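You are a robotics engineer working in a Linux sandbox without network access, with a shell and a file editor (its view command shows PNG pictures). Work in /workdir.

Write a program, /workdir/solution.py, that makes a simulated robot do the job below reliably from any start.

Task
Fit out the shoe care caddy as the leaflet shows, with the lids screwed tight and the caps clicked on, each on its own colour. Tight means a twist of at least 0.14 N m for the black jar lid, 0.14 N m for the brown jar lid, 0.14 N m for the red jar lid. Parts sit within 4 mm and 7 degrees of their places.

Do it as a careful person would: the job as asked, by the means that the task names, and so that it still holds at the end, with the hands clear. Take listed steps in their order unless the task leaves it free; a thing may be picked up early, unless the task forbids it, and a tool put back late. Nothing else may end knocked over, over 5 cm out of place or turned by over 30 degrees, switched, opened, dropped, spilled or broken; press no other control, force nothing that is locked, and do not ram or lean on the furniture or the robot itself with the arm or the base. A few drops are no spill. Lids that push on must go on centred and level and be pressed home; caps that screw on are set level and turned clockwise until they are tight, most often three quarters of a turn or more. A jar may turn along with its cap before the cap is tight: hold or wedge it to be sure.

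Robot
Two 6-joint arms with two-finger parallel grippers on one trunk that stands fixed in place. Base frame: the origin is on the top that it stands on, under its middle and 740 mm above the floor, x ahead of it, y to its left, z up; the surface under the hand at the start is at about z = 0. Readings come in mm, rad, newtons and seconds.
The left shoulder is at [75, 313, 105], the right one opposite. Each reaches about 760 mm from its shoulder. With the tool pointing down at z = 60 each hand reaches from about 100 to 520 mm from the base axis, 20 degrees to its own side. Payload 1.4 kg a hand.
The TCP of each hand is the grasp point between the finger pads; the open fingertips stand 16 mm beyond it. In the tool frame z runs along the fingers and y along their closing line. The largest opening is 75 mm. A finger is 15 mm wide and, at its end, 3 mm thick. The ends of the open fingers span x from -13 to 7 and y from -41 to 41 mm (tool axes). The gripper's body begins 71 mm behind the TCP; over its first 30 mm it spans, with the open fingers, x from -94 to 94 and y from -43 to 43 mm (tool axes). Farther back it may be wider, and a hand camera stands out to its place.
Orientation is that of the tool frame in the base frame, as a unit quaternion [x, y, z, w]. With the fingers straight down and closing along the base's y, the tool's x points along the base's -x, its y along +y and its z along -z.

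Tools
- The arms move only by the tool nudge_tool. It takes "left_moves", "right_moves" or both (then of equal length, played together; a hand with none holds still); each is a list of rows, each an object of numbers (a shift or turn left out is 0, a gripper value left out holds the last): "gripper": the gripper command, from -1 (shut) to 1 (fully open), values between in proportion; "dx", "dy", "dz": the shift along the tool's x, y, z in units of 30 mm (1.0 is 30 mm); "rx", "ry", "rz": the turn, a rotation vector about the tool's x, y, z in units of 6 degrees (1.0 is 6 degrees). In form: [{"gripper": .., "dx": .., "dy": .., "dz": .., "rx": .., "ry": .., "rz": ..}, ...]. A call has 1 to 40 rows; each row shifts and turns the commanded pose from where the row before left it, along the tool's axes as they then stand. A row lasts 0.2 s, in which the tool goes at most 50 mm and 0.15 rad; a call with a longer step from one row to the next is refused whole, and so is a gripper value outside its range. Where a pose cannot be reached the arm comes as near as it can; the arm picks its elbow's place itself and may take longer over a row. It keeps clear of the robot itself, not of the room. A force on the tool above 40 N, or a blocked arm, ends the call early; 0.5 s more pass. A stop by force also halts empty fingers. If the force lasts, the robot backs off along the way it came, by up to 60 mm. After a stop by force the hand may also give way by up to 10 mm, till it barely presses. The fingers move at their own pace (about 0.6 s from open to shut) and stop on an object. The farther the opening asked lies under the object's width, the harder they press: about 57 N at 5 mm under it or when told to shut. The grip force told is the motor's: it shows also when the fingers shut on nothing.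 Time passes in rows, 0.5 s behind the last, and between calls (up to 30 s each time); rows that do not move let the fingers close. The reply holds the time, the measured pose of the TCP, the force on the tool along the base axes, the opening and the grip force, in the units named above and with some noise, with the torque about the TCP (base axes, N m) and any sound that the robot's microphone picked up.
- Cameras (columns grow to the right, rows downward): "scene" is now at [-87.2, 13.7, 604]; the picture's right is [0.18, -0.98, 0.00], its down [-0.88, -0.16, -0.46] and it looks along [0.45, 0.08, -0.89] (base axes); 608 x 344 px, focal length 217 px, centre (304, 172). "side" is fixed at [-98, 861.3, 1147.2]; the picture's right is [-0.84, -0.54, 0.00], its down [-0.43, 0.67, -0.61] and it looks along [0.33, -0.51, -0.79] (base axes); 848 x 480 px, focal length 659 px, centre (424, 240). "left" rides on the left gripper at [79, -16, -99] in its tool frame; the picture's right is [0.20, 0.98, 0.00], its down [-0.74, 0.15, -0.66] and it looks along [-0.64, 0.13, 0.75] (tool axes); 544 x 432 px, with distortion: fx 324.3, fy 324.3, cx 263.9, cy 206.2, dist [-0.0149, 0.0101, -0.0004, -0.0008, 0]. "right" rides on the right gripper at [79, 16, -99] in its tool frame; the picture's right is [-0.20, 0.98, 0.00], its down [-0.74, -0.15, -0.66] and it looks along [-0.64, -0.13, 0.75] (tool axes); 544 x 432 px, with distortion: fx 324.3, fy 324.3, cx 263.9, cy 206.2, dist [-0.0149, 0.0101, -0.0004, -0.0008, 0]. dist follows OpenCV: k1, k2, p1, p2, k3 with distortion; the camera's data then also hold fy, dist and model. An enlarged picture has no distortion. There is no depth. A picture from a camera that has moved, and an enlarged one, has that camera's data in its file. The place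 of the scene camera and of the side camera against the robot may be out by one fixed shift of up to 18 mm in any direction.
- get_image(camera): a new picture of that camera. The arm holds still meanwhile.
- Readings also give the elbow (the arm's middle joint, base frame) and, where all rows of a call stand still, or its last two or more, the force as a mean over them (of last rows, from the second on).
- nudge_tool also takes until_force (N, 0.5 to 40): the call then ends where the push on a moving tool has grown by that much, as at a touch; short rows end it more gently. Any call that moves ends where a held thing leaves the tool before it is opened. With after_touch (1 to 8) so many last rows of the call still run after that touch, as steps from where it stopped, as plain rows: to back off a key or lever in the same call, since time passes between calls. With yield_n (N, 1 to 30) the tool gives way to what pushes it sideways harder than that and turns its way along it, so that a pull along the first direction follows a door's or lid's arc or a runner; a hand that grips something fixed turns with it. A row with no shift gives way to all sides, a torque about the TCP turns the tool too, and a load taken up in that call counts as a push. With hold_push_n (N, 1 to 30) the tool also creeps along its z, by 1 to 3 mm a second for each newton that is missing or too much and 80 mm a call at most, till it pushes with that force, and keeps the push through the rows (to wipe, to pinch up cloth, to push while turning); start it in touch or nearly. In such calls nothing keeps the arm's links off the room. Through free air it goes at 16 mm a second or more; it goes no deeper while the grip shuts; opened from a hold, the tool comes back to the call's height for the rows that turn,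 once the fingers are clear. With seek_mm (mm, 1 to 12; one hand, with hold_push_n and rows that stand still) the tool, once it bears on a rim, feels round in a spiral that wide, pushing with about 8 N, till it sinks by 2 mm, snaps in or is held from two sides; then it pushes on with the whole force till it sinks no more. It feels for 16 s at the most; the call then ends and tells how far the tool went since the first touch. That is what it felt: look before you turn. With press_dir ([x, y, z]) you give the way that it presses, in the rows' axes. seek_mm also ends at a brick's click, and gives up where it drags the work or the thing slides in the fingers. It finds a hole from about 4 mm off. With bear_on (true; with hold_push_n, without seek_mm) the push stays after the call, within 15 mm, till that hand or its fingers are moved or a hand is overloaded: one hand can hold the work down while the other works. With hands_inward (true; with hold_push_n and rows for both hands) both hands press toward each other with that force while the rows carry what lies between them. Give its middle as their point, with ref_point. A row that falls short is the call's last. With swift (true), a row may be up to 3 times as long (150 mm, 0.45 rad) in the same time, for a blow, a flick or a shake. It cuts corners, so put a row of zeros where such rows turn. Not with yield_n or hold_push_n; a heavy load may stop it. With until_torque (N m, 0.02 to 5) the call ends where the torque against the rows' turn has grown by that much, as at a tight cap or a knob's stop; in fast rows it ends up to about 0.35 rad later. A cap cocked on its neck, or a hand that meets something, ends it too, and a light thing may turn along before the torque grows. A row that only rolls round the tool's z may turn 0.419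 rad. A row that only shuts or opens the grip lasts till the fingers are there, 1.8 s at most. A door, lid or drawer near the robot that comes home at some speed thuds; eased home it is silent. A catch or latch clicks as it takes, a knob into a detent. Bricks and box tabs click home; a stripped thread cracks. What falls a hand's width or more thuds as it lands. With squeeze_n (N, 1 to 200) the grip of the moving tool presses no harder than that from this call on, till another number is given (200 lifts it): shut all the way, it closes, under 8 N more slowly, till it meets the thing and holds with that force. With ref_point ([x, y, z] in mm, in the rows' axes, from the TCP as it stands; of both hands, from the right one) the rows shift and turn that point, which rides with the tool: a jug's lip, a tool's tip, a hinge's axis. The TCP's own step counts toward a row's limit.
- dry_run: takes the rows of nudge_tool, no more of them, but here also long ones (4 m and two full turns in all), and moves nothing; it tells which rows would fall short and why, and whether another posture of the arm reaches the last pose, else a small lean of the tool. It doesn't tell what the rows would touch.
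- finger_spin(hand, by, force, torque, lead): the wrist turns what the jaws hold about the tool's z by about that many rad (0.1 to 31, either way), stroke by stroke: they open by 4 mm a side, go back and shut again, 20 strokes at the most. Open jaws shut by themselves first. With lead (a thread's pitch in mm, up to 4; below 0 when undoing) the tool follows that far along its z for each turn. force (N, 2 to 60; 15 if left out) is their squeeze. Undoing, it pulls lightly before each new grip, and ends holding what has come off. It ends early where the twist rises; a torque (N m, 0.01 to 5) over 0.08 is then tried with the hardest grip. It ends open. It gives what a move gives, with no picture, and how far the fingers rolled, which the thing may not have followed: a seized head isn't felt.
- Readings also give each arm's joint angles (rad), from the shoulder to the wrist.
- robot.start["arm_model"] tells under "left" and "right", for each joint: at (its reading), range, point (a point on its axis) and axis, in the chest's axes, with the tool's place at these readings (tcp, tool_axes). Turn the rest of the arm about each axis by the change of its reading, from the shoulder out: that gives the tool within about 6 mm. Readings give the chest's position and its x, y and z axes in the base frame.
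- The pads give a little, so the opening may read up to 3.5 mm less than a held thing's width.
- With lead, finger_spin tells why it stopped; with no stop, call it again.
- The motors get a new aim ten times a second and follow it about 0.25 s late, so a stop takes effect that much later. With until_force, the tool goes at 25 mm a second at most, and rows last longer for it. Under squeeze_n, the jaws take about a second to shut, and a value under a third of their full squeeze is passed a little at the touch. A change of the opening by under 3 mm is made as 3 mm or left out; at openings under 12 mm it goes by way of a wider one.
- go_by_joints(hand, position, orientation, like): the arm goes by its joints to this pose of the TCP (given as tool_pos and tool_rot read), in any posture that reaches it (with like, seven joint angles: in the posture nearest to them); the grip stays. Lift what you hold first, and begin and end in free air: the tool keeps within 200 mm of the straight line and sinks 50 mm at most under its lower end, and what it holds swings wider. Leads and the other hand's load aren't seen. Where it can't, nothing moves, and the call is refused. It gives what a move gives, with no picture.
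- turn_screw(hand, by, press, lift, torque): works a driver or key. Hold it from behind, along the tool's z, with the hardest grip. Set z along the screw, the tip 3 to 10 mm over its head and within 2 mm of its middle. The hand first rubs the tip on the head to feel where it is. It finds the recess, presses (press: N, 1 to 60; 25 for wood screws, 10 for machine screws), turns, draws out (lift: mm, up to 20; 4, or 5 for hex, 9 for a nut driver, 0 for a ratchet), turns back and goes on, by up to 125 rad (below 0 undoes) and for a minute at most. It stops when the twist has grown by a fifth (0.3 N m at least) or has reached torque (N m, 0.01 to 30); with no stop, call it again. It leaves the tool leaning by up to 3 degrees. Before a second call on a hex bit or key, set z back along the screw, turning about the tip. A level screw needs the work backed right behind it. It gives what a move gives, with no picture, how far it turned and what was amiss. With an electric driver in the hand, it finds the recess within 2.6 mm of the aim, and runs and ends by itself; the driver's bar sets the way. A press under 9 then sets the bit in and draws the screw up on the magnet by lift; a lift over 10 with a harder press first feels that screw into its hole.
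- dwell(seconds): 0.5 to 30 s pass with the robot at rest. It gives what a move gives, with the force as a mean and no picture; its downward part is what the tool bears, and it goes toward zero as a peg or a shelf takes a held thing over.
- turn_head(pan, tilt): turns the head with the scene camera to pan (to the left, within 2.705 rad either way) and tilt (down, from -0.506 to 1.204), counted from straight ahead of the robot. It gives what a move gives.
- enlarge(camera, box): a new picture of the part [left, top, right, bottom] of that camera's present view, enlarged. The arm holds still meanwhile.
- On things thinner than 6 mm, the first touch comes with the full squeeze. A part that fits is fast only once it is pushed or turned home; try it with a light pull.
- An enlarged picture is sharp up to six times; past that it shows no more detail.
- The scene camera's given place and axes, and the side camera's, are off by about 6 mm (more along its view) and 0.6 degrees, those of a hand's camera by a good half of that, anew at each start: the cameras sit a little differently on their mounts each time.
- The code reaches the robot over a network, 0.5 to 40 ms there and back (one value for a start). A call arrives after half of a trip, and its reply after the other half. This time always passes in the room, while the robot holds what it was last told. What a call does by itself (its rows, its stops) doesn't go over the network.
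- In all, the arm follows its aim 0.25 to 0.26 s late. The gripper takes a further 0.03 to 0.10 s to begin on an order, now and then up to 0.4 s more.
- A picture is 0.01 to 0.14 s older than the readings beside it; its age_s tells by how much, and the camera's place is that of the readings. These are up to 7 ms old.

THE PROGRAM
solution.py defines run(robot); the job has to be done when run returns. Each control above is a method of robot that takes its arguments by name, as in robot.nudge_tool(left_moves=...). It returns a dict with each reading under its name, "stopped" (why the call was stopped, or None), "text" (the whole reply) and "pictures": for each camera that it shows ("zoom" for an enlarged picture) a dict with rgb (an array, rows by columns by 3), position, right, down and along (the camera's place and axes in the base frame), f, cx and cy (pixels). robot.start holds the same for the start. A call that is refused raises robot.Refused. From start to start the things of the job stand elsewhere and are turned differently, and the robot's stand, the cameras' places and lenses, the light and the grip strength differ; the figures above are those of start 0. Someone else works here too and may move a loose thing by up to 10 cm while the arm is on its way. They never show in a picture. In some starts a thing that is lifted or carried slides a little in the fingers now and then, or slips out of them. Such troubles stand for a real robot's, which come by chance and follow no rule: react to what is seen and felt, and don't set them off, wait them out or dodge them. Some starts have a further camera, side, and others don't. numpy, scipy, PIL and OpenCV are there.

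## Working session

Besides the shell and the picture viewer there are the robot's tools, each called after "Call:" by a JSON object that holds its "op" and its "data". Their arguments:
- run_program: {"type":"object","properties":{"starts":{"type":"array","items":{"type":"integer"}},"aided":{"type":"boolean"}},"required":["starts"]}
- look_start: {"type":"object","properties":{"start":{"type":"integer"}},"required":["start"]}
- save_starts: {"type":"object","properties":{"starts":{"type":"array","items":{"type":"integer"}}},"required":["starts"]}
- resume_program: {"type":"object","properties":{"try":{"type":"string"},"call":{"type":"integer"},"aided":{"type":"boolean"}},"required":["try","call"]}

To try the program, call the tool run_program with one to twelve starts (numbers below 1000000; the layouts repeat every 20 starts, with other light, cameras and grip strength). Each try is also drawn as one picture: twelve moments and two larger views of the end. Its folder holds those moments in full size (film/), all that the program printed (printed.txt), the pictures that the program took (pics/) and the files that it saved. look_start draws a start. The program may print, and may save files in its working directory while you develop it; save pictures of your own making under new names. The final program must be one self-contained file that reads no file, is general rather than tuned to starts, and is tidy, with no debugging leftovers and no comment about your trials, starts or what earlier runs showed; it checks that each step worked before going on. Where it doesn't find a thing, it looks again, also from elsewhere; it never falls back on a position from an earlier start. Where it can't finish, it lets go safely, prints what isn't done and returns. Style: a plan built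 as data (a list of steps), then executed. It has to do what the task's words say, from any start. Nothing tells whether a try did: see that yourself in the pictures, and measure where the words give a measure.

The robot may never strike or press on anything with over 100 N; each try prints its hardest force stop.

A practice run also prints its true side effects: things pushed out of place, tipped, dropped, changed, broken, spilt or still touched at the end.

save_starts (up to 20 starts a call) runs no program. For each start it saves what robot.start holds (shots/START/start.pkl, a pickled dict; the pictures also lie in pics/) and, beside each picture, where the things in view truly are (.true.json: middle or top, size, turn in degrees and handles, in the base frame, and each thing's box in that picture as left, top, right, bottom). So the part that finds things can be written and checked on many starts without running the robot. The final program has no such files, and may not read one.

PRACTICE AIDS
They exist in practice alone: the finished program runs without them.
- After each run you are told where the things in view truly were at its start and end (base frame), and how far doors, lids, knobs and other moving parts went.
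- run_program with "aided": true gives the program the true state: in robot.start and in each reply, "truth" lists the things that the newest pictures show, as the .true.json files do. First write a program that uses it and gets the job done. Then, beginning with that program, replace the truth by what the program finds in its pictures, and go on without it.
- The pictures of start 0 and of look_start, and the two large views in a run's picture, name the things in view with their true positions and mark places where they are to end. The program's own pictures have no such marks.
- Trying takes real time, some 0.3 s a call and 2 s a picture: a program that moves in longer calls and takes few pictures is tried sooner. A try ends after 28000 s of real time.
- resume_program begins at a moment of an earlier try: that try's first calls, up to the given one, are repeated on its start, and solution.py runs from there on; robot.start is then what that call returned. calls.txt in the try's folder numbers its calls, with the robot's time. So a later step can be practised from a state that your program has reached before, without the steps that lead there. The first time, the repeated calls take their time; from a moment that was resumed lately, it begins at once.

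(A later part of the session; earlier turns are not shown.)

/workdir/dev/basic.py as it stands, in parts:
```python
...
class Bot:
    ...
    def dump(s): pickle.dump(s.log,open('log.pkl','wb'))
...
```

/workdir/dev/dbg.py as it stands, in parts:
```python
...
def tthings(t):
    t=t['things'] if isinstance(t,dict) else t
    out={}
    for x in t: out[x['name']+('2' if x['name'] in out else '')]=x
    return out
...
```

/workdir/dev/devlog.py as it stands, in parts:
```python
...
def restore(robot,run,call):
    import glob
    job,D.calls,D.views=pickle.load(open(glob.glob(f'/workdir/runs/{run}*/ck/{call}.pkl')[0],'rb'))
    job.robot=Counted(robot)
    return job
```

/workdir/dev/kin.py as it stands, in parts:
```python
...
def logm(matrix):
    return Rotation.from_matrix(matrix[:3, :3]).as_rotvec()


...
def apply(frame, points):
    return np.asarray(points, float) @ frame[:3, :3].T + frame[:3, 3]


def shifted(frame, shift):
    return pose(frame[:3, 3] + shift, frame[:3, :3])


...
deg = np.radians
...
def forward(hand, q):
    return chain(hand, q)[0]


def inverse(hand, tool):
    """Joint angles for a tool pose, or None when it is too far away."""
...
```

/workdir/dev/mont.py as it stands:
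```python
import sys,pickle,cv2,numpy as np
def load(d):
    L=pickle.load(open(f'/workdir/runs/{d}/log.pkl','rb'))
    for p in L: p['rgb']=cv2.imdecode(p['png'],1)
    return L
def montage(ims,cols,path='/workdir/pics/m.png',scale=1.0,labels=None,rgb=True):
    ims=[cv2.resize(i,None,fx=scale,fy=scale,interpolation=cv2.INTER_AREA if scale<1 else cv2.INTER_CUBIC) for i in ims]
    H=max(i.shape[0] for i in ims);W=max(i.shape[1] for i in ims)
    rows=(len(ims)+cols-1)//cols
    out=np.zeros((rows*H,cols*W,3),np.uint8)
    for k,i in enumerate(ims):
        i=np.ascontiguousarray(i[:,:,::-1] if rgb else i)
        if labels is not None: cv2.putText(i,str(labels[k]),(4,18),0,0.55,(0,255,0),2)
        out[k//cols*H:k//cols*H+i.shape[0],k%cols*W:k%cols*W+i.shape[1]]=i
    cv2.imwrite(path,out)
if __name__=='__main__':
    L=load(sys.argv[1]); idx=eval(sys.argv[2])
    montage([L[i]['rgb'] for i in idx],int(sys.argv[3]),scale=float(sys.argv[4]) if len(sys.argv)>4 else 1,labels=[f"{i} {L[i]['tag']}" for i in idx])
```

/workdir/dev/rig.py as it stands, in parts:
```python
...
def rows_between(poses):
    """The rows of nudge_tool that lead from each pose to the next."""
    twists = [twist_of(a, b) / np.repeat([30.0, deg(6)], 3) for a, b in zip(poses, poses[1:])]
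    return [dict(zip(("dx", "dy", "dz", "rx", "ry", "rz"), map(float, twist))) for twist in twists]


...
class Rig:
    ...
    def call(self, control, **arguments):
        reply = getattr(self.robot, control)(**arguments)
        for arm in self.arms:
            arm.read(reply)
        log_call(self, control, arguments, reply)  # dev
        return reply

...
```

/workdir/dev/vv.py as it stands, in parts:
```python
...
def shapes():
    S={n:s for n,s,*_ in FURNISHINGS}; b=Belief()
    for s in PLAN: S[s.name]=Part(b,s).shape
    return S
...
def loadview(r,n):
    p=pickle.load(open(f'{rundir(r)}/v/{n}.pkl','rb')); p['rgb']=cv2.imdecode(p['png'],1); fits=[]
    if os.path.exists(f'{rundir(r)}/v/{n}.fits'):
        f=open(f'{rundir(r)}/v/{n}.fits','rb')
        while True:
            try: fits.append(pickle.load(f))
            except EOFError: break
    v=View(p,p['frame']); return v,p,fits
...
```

```bash
cd /workdir/dev; cut -c1-200 ../runs/014_start12/log.txt; OMP_NUM_THREADS=1 python vv.py 014_start12 "[17,18,20,21,22,23]" 3 1.15
```

```text
#24 t=106.3 l nudge n=24  g=18.0 tool=[337.4  329.1   91.63] F=[-0.1  0.5  0.2] M=[-0.03  0.04  0.02] w=18.5 ff=0.1  
view 16 #25 cam=[355.63 227.3  158.12] f=324 cpu=2 wall=134
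   fit v16 rack: share 0.66 n 210 blur 3.8 d [-5.28 -0.18 -0.11] [-0.13  0.61  0.06] chi 3.1
   fit v16 rack: share 0.63 n 211 blur 14.9 d [-5.39 -0.11  0.05] [-0.04  0.5   0.12] chi 1.9
   fit v16 first divider: share 0.89 n 127 blur 3.5 d [ 1.57  0.6  -0.08] [ 0.85  1.6  -0.34] chi 1.7
#26 t=108.2 l nudge n=2   tool=[334.79 329.56  87.9 ] F=[-0.6 -1.2  0.3] M=[-0.03  0.01 -0.02] w=18.5 ff=0.0  
#27 t=109.9 l nudge n=6   tool=[335.29 347.93  45.56] F=[1.  0.1 1.1] M=[ 0.   -0.01  0.03] w=18.5 ff=0.0  
view 17 #28 cam=[353.07 243.7  108.52] f=324 cpu=3 wall=139
   fit v17 left: share 0.44 n 127 blur 0.5 d [ 0.04  0.22 -0.05] [ 0.18 -0.04  0.38] chi 2.0
   fit v17 rack: share 0.65 n 152 blur 1.1 d [ 0.19 -1.17 -0.14] [-0.2   0.25 -0.03] chi 2.5
   fit v17 rack: share 0.61 n 153 blur 16.2 d [ 0.19 -1.42 -0.07] [-0.16  0.26 -0.09] chi 1.4
   fit v17 first divider: share 0.56 n 144 blur 1.1 d [-0.25  0.27 -0.74] [-0.29  0.69  0.02] chi 2.8
   fit v17 first divider: share 0.51 n 117 blur 10.4 d [-0.32  0.29 -1.72] [ 0.19 -0.66  0.48] chi 0.7
#29 t=111.9 l nudge n=1   tool=[335.18 346.56  44.  ] F=[-1.2  0.1 -0.3] M=[ 0.04 -0.01  0.03] w=18.5 ff=0.0  
#30 t=112.9 l nudge n=1  g=0.0 tool=[335.11 346.19  43.94] F=[0.6 0.  2.9] M=[-0.03  0.02  0.05] w=5.0 ff=56.6  
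#31 t=114.6 l nudge n=6   tool=[334.66 346.42  64.46] F=[-1.1 -0.2 -0.7] M=[ 0.01 -0.05  0.03] w=5.0 ff=56.7  
view 18 #32 cam=[351.72 241.93 127.14] f=324 cpu=4 wall=150
   fit v18 first divider: share 0.68 n 101 blur 3.1 d [ 0.8   0.17 -1.12] [-0.01 -0.31 -0.24] chi 1.6
   fit v18 first divider: share 0.69 n 102 blur 8.3 d [ 1.17  0.16 -1.15] [-0.05 -0.72 -0.14] chi 0.7
=== checkpoint 32 taken
#33 t=121.7 l nudge n=29   tool=[346.66  58.5  107.38] F=[ 1.2 -0.8  0.2] M=[0.01 0.02 0.01] w=5.0 ff=57.0  
view 19 #34 cam=[242.62  49.62 172.51] f=324 cpu=5 wall=166
   fit v19 first divider: share 0.66 n 102 blur 0.4 d [-0.12 -0.15 -0.01] [-0.14  0.2  -0.15] chi 2.0
   fit v19 first divider: share 0.69 n 103 blur 7.2 d [-0.65 -0.21 -0.23] [-0.07  0.56 -0.29] chi 0.4
   fit v19 caddy: share 0.68 n 604 blur 2.5 d [ 0.94 -1.4  -2.06] [-0.4   0.06  0.03] chi 2.7
   fit v19 caddy: share 0.68 n 595 blur 11.8 d [ 1.01 -1.43 -2.13] [-0.5   0.19  0.07] chi 2.2
#35 t=124.8 l nudge n=2   tool=[345.09  57.27  97.81] F=[-0.8  0.5  0. ] M=[ 0.07  0.03 -0.02] w=5.0 ff=57.4  
#36 t=125.6 l nudge n=1   tool=[344.98  57.07  97.  ] F=[ 0.7  0.6 -0.1] M=[0.01 0.01 0.04] w=5.0 ff=57.0  
#37 t=126.3 l nudge n=1   tool=[344.64  58.18  95.48] F=[0.3 0.6 0.7] M=[0.02 0.   0.02] w=5.0 ff=56.7  
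#38 t=127.1 l nudge n=1   tool=[345.83  56.93  96.92] F=[-0.4  0.6 -1.2] M=[-0.01 -0.01  0.  ] w=5.0 ff=56.5  
view 20 #39 cam=[242.06  48.48 162.43] f=324 cpu=7 wall=179
   fit v20 first divider: share 0.70 n 102 blur 0.3 d [-0.11 -0.04  0.04] [-0.01  0.25 -0.13] chi 1.6
   fit v20 first divider: share 0.71 n 103 blur 7.3 d [-0.72 -0.08 -0.18] [ 0.12  0.68 -0.28] chi 0.3
   fit v20 caddy: share 0.65 n 621 blur 0.8 d [ 0.73 -0.4   0.1 ] [-0.24  0.06 -0.03] chi 2.5
   fit v20 caddy: share 0.66 n 612 blur 11.8 d [ 0.74 -0.57  0.14] [-0.25  0.05 -0.11] chi 1.2
view 21 #40 cam=[-91.56   8.22 628.22] f=900 cpu=9 wall=185
   fit v21 caddy: share 0.83 n 1418 blur 0.3 d [-0.15  0.39  0.04] [-0.01  0.03  0.1 ] chi 2.0
   fit v21 first divider: share 0.38 n 138 blur 0.6 d [-0.19 -0.37 -0.15] [ 0.05 -0.55  0.07] chi 1.5
   fit v21 first divider: share 0.38 n 132 blur 3.2 d [-0.2  -0.21  1.73] [-0.09 -0.36  0.04] chi 0.7
#41 t=130.2 l nudge n=1   tool=[344.51  57.4   90.49] F=[-0.5  1.6 -0.1] M=[-0.01  0.04  0.02] w=5.0 ff=57.0  
#42 t=131.0 l nudge n=1   tool=[345.11  57.47  89.37] F=[-0.4 -0.6 -0.3] M=[ 0.01  0.03 -0.01] w=5.0 ff=57.1  
#43 t=131.8 l nudge n=1   tool=[346.1   56.81  90.59] F=[-0.8  1.8 -1.4] M=[ 0.   -0.05 -0.02] w=5.0 ff=56.7  
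#44 t=132.6 l nudge n=1   tool=[344.17  57.03  89.51] F=[ 2.1 -1.   0.4] M=[ 0.01  0.06 -0.01] w=5.0 ff=56.5  
view 22 #45 cam=[240.91  48.06 155.73] f=324 cpu=10 wall=194
   fit v22 first divider: share 0.71 n 102 blur 0.3 d [-0.17 -0.03 -0.02] [ 0.03  0.2  -0.1 ] chi 1.4
   fit v22 caddy: share 0.65 n 610 blur 0.8 d [ 0.83 -0.85  0.62] [-0.15  0.05  0.06] chi 3.0
   fit v22 caddy: share 0.64 n 603 blur 11.9 d [ 0.9  -0.88  0.64] [-0.19  0.09  0.1 ] chi 1.8
rel [ 0.53  0.05 46.56 -0.   -0.    0.  ]
=== checkpoint 45 hover
#46 t=134.2 l nudge n=1   tool=[344.28  58.32  87.54] F=[ 0.1 -1.3  2.9] M=[ 0.   -0.11 -0.01] w=5.0 ff=56.7  
rel 44 [ 0.71 -0.52 44.79] [0.2  0.28 0.3 ]
#47 t=135.0 l nudge n=1   tool=[344.68  59.09  86.28] F=[-1.9  0.6  8.1] M=[-0.01 -0.45  0.05] w=5.0 ff=57.0  
rel 40 [ 0.49 -1.64 43.56] [-0.19  0.12  0.01]
#48 t=135.8 l nudge n=1   tool=[342.09  59.43  79.93] F=[-5.9  0.8  9.5] M=[ 0.02 -0.57  0.12] w=5.5 ff=57.4  
rel 36 [ 3.58 -2.13 37.35] [-0.78 -0.62 -0.37]
#49 t=136.5 l nudge n=1   tool=[342.62  59.43  68.11] F=[-0.6  0.4  1.3] M=[0.01 0.08 0.04] w=5.2 ff=56.9  
rel 32 [ 3.27 -1.83 25.59] [-0.34 -0.96  0.02]
#50 t=137.3 l nudge n=1   tool=[342.13  58.51  68.51] F=[-0.8  0.4 -0.3] M=[0.03 0.12 0.06] w=5.2 ff=56.9  
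rel 28 [ 3.58 -0.9  25.97] [-0.36 -0.84 -0.1 ]
#51 t=138.0 l nudge n=1   tool=[344.68  57.94  67.76] F=[-1.3  0.8  1.5] M=[ 0.08  0.05 -0.03] w=5.2 ff=57.0  
rel 24 [ 0.67 -0.47 25.13] [-0.08 -0.36 -0.25]
#52 t=138.8 l nudge n=1   tool=[344.93  57.32  64.06] F=[-0.8  0.9  1.4] M=[ 0.04  0.07 -0.08] w=5.2 ff=57.0  
rel 20 [ 0.2   0.18 21.38] [ 0.01 -0.12 -0.26]
#53 t=139.5 l nudge n=1   tool=[345.56  57.5   58.92] F=[-2.7  1.5  1.4] M=[ 0.06  0.1  -0.06] w=5.2 ff=57.4  
rel 16 [-0.5   0.1  16.22] [ 0.25  0.02 -0.18]
#54 t=140.3 l nudge n=1   tool=[345.03  56.8   55.92] F=[-1.1  1.1  4. ] M=[ 0.07  0.26 -0.04] w=5.2 ff=57.4  
rel 12 [-0.05  0.85 13.22] [ 0.25  0.03 -0.18]
#55 t=141.1 l nudge n=1   tool=[345.09  56.69  51.74] F=[-0.6  1.8  6.5] M=[ 0.11  0.45 -0.06] w=5.2 ff=57.0  
rel 8 [-0.27  0.95  9.  ] [ 0.24  0.25 -0.18]
#56 t=141.8 l nudge n=1   tool=[345.82  56.49  46.35] F=[-1.2  1.8  7.1] M=[ 0.05  0.53 -0.11] w=5.2 ff=57.3  
rel 4 [-0.76  0.87  3.68] [-0.16 -0.15  0.11]
#57 t=142.6 l nudge n=1   tool=[346.38  56.45  43.95] F=[ 0.7  0.6 11.3] M=[ 0.15  0.52 -0.08] w=5.2 ff=57.0  
rel 0 [-1.79  1.09  1.15] [0.25 0.59 0.06]
#58 t=143.3 l nudge n=1   tool=[346.65  57.14  42.65] F=[-6.2  2.3 15.2] M=[ 0.03 -0.19 -0.05] w=5.2 ff=56.6  
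rel -4 [-1.91  0.34 -0.13] [0.16 0.46 0.19]
view 23 #59 cam=[242.74  48.51 107.89] f=324 cpu=11 wall=219
   fit v23 first divider: share 0.63 n 102 blur 0.3 d [-0.14 -0.03  0.05] [-0.04  0.27 -0.09] chi 0.9
   fit v23 first divider: share 0.84 n 102 blur 7.3 d [-0.23 -0.16  0.06] [ 0.06  0.45 -0.37] chi 0.4
   fit v23 caddy: share 0.55 n 557 blur 1.5 d [ 1.91  3.31 -1.68] [-0.25  0.12 -0.23] chi 7.8
   fit v23 caddy: share 0.58 n 557 blur 12.9 d [ 1.9   3.45 -1.79] [-0.2   0.15 -0.31] chi 3.2
```

View /workdir/pics/m.png

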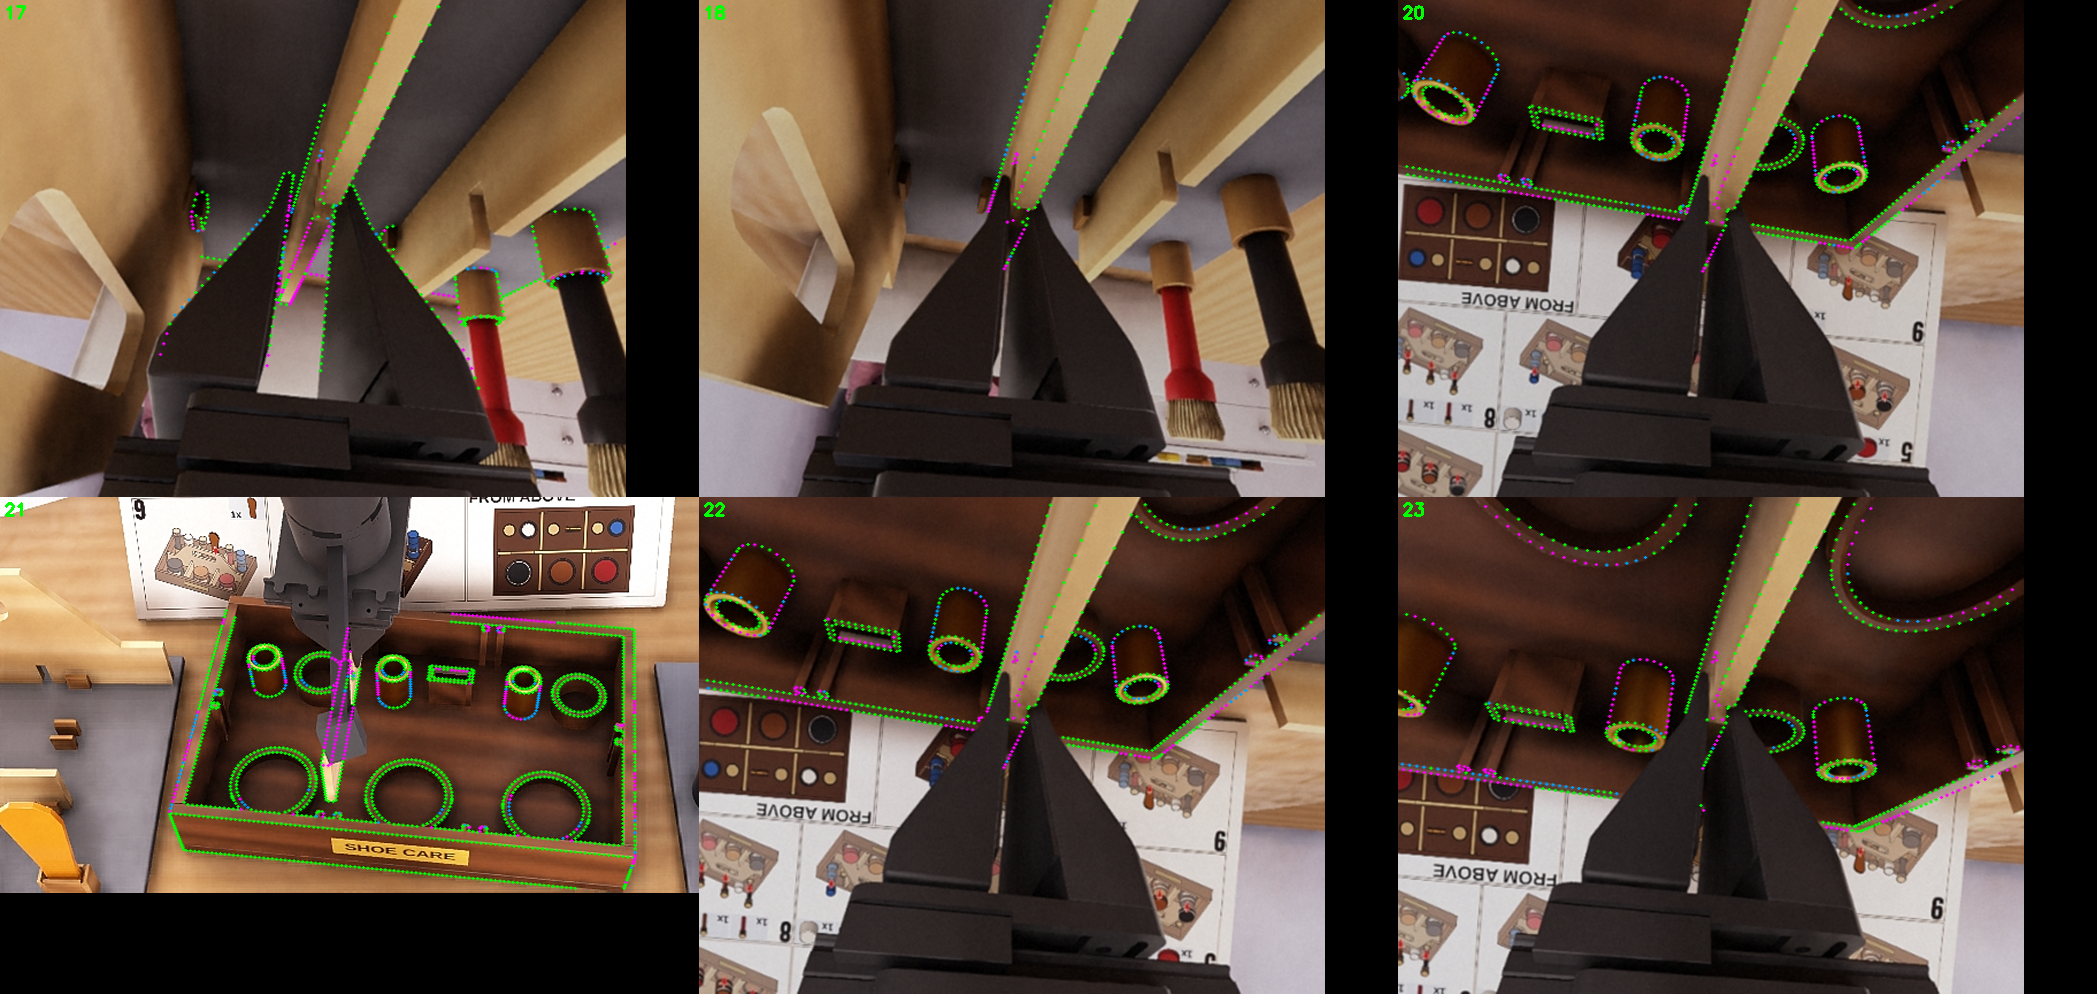

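```bash
cd /workdir; cat > solution.py <<'EOF'
import os
os.environ['OMP_NUM_THREADS']='1'
import sys
sys.path.insert(0,'/workdir/dev')
from handling import *
def run(robot):
    s=restore(robot,'014_start12',45); arm=s.arm; D.on=False
    rng=np.random.default_rng(0); out=[]
    cmd=arm.reading.copy()
    def go(targets):
        nonlocal cmd
        rows=rows_between([cmd]+targets); cmd=targets[-1]
        r=s.call('nudge_tool',left_moves=rows)
        out.append((cmd.copy(),len(rows),arm.reading.copy(),arm.force,arm.moment,r['left_joint angles']))
    go([shifted(cmd,[0,0,10*k]) for k in (1,2,3,4)])
    q0=inverse('left',cmd)
    # slow sweeps of all joints together
    for amp in (1,-1,1):
        for k in range(8):
            q=inverse('left',cmd)+amp*deg(0.12)*np.array([1,1,1,2,2,2])
            go([forward('left',q)])
    for n in (1,4):
      for k in range(30):
        a=inverse('left',cmd); b=q0+rng.normal(size=6)*deg([0.3,0.3,0.3,0.6,0.6,0.6])
        go([forward('left',a+(b-a)*(i+1)/n) for i in range(n)])
    for k in range(3): go([cmd])
    pickle.dump(out,open('fr.pkl','wb'))
EOF
```

```text
(no output)
```

Call:
{"op": "resume_program", "data": {"try": "runs/014_start12", "call": 45}}

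```text
start 12: the program ran to its end; ended at 218 s after 88 calls; force stops 0; side effects: caddy divider1 is still touched; picture: runs/015_start12/film.png
truly, at the start (base frame, mm): shoe care caddy middle [330.0, 9.0, 25.0], turned -96.0 degrees; slotted divider middle [337.0, 333.0, 29.0], turned -90.0 degrees; slotted divider middle [282.0, 333.0, 29.0], turned -90.0 degrees; handle panel middle [392.0, 333.0, 66.0], turned -90.0 degrees; black dauber middle [215.0, 368.0, 64.0], turned -90.0 degrees; brown dauber middle [215.0, 298.0, 64.0], turned -90.0 degrees; red dauber middle [215.0, 438.0, 64.0], turned -90.0 degrees; shoe horn middle [215.0, 233.0, 64.0], turned -90.0 degrees; black polish jar middle [293.0, -210.0, 31.0], turned -90.0 degrees; brown polish jar middle [293.0, -293.0, 31.0], turned -90.0 degrees; red polish jar middle [280.0, -363.0, 31.0], turned 16.0 degrees; white cleaner bottle middle [378.0, -323.0, 55.0], turned -90.0 degrees; blue gloss bottle middle [374.0, -394.0, 55.0], turned 24.0 degrees; black jar lid middle [170.0, -284.0, 15.0], turned -80.0 degrees; brown jar lid middle [193.0, -382.0, 16.0], turned -156.0 degrees; red jar lid middle [210.0, -210.0, 16.0], turned -90.0 degrees
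truly, at the end (base frame, mm): shoe care caddy middle [330.0, 9.0, 25.0], turned -96.0 degrees; slotted divider middle [339.0, 56.0, 114.0], turned 175.0 degrees; slotted divider middle [282.0, 333.0, 29.0], turned -90.0 degrees; handle panel middle [392.0, 333.0, 66.0], turned -90.0 degrees; black dauber middle [215.0, 368.0, 64.0], turned -90.0 degrees; brown dauber middle [215.0, 298.0, 64.0], turned -90.0 degrees; red dauber middle [215.0, 438.0, 64.0], turned -90.0 degrees; shoe horn middle [215.0, 233.0, 64.0], turned -90.0 degrees; black polish jar middle [293.0, -210.0, 31.0], turned -90.0 degrees; brown polish jar middle [293.0, -293.0, 31.0], turned -90.0 degrees; red polish jar middle [280.0, -363.0, 31.0], turned 16.0 degrees; white cleaner bottle middle [378.0, -323.0, 55.0], turned -90.0 degrees; blue gloss bottle middle [374.0, -394.0, 55.0], turned 24.0 degrees; black jar lid middle [170.0, -284.0, 15.0], turned -80.0 degrees; brown jar lid middle [193.0, -382.0, 16.0], turned -156.0 degrees; red jar lid middle [210.0, -210.0, 16.0], turned -90.0 degrees
```

```bash
cd /workdir/dev; cat > s3.py <<'EOF'
import pickle,sys
from kin import *
from mont import *
import cv2
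np.set_printoptions(precision=2,suppress=True,linewidth=200)
out=pickle.load(open('/workdir/runs/015_start12/fr.pkl','rb'))
C=np.degrees([inverse('left',o[0]) for o in out]); Q=np.degrees([inverse('left',o[2]) for o in out])
im=np.full((6*150,1400,3),255,np.uint8)
for j in range(6):
    m=C[:,j].mean(); sc=60 if j<3 else 35
    for A,col in ((C,(255,0,0)),(Q,(0,0,255))):
        p=np.c_[20+15.5*np.arange(len(A)),150*j+75-(A[:,j]-m)*sc].astype(int)
        cv2.polylines(im,[p],False,col,1,cv2.LINE_AA)
        for x in p: cv2.circle(im,tuple(map(int,x)),2,col,-1)
cv2.imwrite('/workdir/pics/m.png',im[...,::-1])
print(C[0]); print((Q-C)[:25].T)
EOF
python s3.py
```

```text
[-40.88  15.76  84.78  62.92   8.83  38.55]
[[ 0.01  0.12 -0.02 -0.05 -0.    0.01 -0.01 -0.06  0.15  0.11  0.   -0.04  0.12  0.15  0.01 -0.03  0.19  0.06 -0.09  0.03  0.02 -0.03  0.1  -0.02  0.09]
 [-0.17 -0.7  -0.73 -0.55 -0.45 -0.51 -0.65 -0.52 -0.46 -0.16 -0.37 -0.41 -0.2  -0.12 -0.3  -0.19 -0.09 -0.05 -0.24 -0.07 -0.39 -0.56 -0.28 -0.33 -0.58]
 [ 0.6   1.07  0.96  0.83  0.82  0.85  0.9   0.74  0.8   0.42  0.74  0.89  0.27  0.3   0.64  0.4   0.22  0.21  0.35  0.27  0.7   0.91  0.39  0.58  0.79]
 [-0.46 -0.81 -0.74 -0.6  -0.64 -0.78 -0.93 -0.73 -0.68 -0.25 -0.51 -0.63 -0.15 -0.03 -0.33 -0.22 -0.21 -0.44 -0.55 -0.39 -0.67 -0.88 -0.3  -0.53 -0.74]
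 [ 0.14 -0.22 -0.11 -0.28 -0.24 -0.27 -0.22 -0.07 -0.24 -0.15  0.04  0.26  0.01 -0.05  0.16  0.17 -0.11  0.01  0.16 -0.13  0.03 -0.02 -0.2  -0.14 -0.11]
 [-0.14 -0.48 -0.25 -0.31 -0.47 -0.39 -0.39 -0.34 -0.16  0.12  0.19  0.33  0.2   0.08  0.31  0.12  0.05 -0.2  -0.21 -0.39 -0.19 -0.38 -0.35 -0.47 -0.37]]
```

View /workdir/pics/m.png

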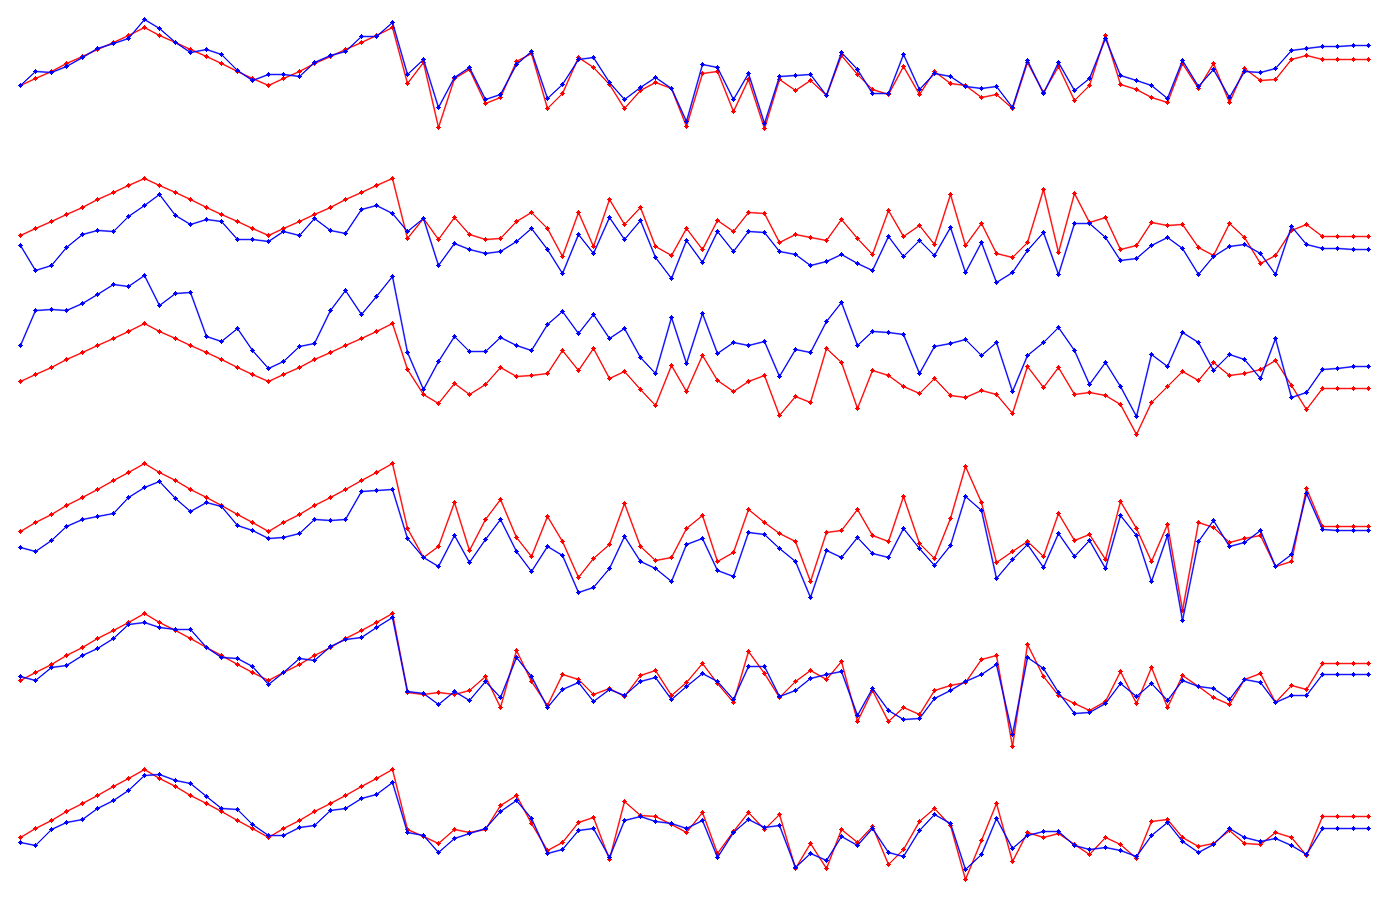

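```bash
cd /workdir/dev; cat > s4.py <<'EOF'
import pickle,sys
from kin import *
from scipy.optimize import least_squares
np.set_printoptions(precision=2,suppress=True,linewidth=220)
out=pickle.load(open('/workdir/runs/015_start12/fr.pkl','rb'))
C=np.array([inverse('left',o[0]) for o in out]); Q=np.array([inverse('left',o[2]) for o in out])
E=np.array([np.r_[o[2][:3,3]-o[0][:3,3],np.degrees(logm(o[2][:3,:3]@o[0][:3,:3].T))] for o in out])
print('cart err mean',E.mean(0),'std',E.std(0))
def model(p):
    d=deg(p[:6]); b=deg(p[6:12]); q=Q[0]-b; P=[]
    for c in C:
        q=np.clip(q,c-d,c+d); P.append(q+b)
    return np.array(P)
def res(p):
    P=model(p); return np.array([np.r_[o[2][:3,3]-forward('left',q)[:3,3],5*np.degrees(logm(o[2][:3,:3]@forward('left',q)[:3,:3].T))] for o,q in zip(out,P)])
s=least_squares(lambda p:res(p).ravel(),np.r_[np.full(6,0.1),np.degrees((Q-C).mean(0))]); print(s.x)
R=res(s.x)/[1,1,1,5,5,5]; print('res std',R.std(0),'n=1',R[25:55].std(0),'n=4',R[55:85].std(0),'sweep',R[:25].std(0))
print('autocorr',[np.corrcoef(R[:-1,k],R[1:,k])[0,1].round(2) for k in range(6)])
print(np.corrcoef(R.T))
print(R[:26,:3].T)
print(np.array([o[3] for o in out]).std(0),np.array([o[4] for o in out]).std(0))
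EOF
python s4.py
```

```text
cart err mean [-0.25  0.6  -0.66 -0.14 -0.09 -0.06] std [0.64 0.56 0.66 0.16 0.19 0.23]
[ 0.03  0.05  0.01  0.12  0.14  0.15  0.07 -0.31  0.57 -0.44 -0.07 -0.1 ]
res std [0.48 0.47 0.6  0.12 0.14 0.13] n=1 [0.46 0.54 0.49 0.12 0.11 0.12] n=4 [0.4  0.36 0.6  0.13 0.16 0.15] sweep [0.54 0.5  0.43 0.12 0.13 0.13]
autocorr [np.float64(0.43), np.float64(0.15), np.float64(0.43), np.float64(0.13), np.float64(0.08), np.float64(0.19)]
[[ 1.   -0.16 -0.05  0.14 -0.08  0.16]
 [-0.16  1.   -0.09  0.26  0.09 -0.04]
 [-0.05 -0.09  1.   -0.01 -0.01  0.16]
 [ 0.14  0.26 -0.01  1.    0.02 -0.02]
 [-0.08  0.09 -0.01  0.02  1.   -0.06]
 [ 0.16 -0.04  0.16 -0.02 -0.06  1.  ]]
[[-0.06 -0.59 -0.8  -1.26 -0.81 -0.45 -0.18 -0.2  -0.   -0.04 -0.4  -0.28  0.36 -0.1  -0.44 -0.18  0.8   1.21  0.8   0.54  0.29 -0.05  0.02 -0.3   0.2   0.86]
 [ 0.04  1.17  0.56  0.06  0.36  0.05 -0.25 -0.06  0.73 -0.69 -0.71 -0.5  -0.49  0.01 -0.29 -0.7  -0.6  -0.17 -0.44 -0.14  0.46  0.25  0.65  0.14  0.73 -0.5 ]
 [-0.69 -0.24  0.44 -0.09 -0.63 -0.39  0.34  0.24 -0.46  0.1   0.   -0.41  1.06  0.32 -0.04  0.38  0.69 -0.25  0.34 -0.39 -0.43 -0.29  0.24 -0.26  0.34 -0.88]]
[1.05 0.97 0.72] [0.02 0.02 0.02]
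```

```bash
cd /workdir/dev; cat > s5.py <<'EOF'
from vv import *
for n in (16,17,18,19,22,23):
    v,p,fits=loadview('014',n)
    if n==16: print(str(p['truth'])[:700])
    T=tthings(p['truth'])
    for k,mine in (('shoe care caddy','caddy'),('slotted divider','first divider')):
        for kk in (k,k+'2'):
            if kk in T:
                f=p['things'][mine]; c=apply(f,shapes()[mine].middle)
                if np.linalg.norm(c-T[kk]['centre'])<20: print(n,mine,c,np.degrees(np.arctan2(f[1,0],f[0,0])).round(2),'true',T[kk]['centre'],T[kk]['yaw'],T[kk].get('tilt'))
EOF
OMP_NUM_THREADS=1 python s5.py; OMP_NUM_THREADS=1 python vv.py 014_start12 "[16,-16,-17,-22]" 2 1.9
```

```text
[{'name': 'shoe care caddy', 'centre': [330.0, 9.0, 25.0], 'size': [300.0, 190.0, 50.0], 'yaw': -96.0, 'tilt': 0, 'foot_top_z': [0.0, 50.0]}, {'name': 'slotted divider', 'centre': [337.0, 333.0, 29.0], 'size': [172.0, 6.0, 42.0], 'yaw': -90.0, 'tilt': 0, 'foot_top_z': [8.0, 50.0]}, {'name': 'slotted divider', 'centre': [282.0, 333.0, 29.0], 'size': [172.0, 6.0, 42.0], 'yaw': -90.0, 'tilt': 0, 'foot_top_z': [8.0, 50.0]}, {'name': 'handle panel', 'centre': [392.0, 333.0, 66.0], 'size': [282.0, 6.0, 116.0], 'yaw': -90.0, 'tilt': 0, 'foot_top_z': [8.0, 124.0]}, {'name': 'black dauber', 'centre': [215.0, 368.0, 64.0], 'size': [27.0, 27.0, 112.0], 'yaw': -90.0, 'tilt': 0, 'foot_top_z': [8.0, 120.0
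16 caddy [329.96  11.31  24.91] -96.32 true [330.0, 9.0, 25.0] -96.0 0
16 first divider [338.63 335.78  29.05] -90.44 true [337.0, 333.0, 29.0] -90.0 0
17 caddy [327.56  14.58  24.89] -96.07 true [330.0, 9.0, 25.0] -96.0 0
17 first divider [335.06 337.07  29.  ] -90.49 true [337.0, 333.0, 29.0] -90.0 0
18 caddy [327.52  14.12  24.91] -96.05 true [330.0, 9.0, 25.0] -96.0 0
18 first divider [334.72 337.05  49.4 ] -90.74 true [337.0, 333.0, 49.0] -90.0 0
19 caddy [327.52  14.1   24.91] -96.05 true [330.0, 9.0, 25.0] -96.0 0
19 first divider [336.45  59.38  91.47] 174.04 true [341.0, 56.0, 93.0] 174.0 0
22 caddy [327.14  14.04  24.89] -96.06 true [330.0, 9.0, 25.0] -96.0 0
22 first divider [333.79  57.96  73.73] 173.93 true [338.0, 54.0, 73.0] 174.0 1
23 caddy [327.07  14.07  24.89] -96.06 true [334.0, 7.0, 25.0] -96.0 0
23 first divider [336.45  58.02  26.76] 173.86 true [340.0, 54.0, 29.0] 174.0 0
```

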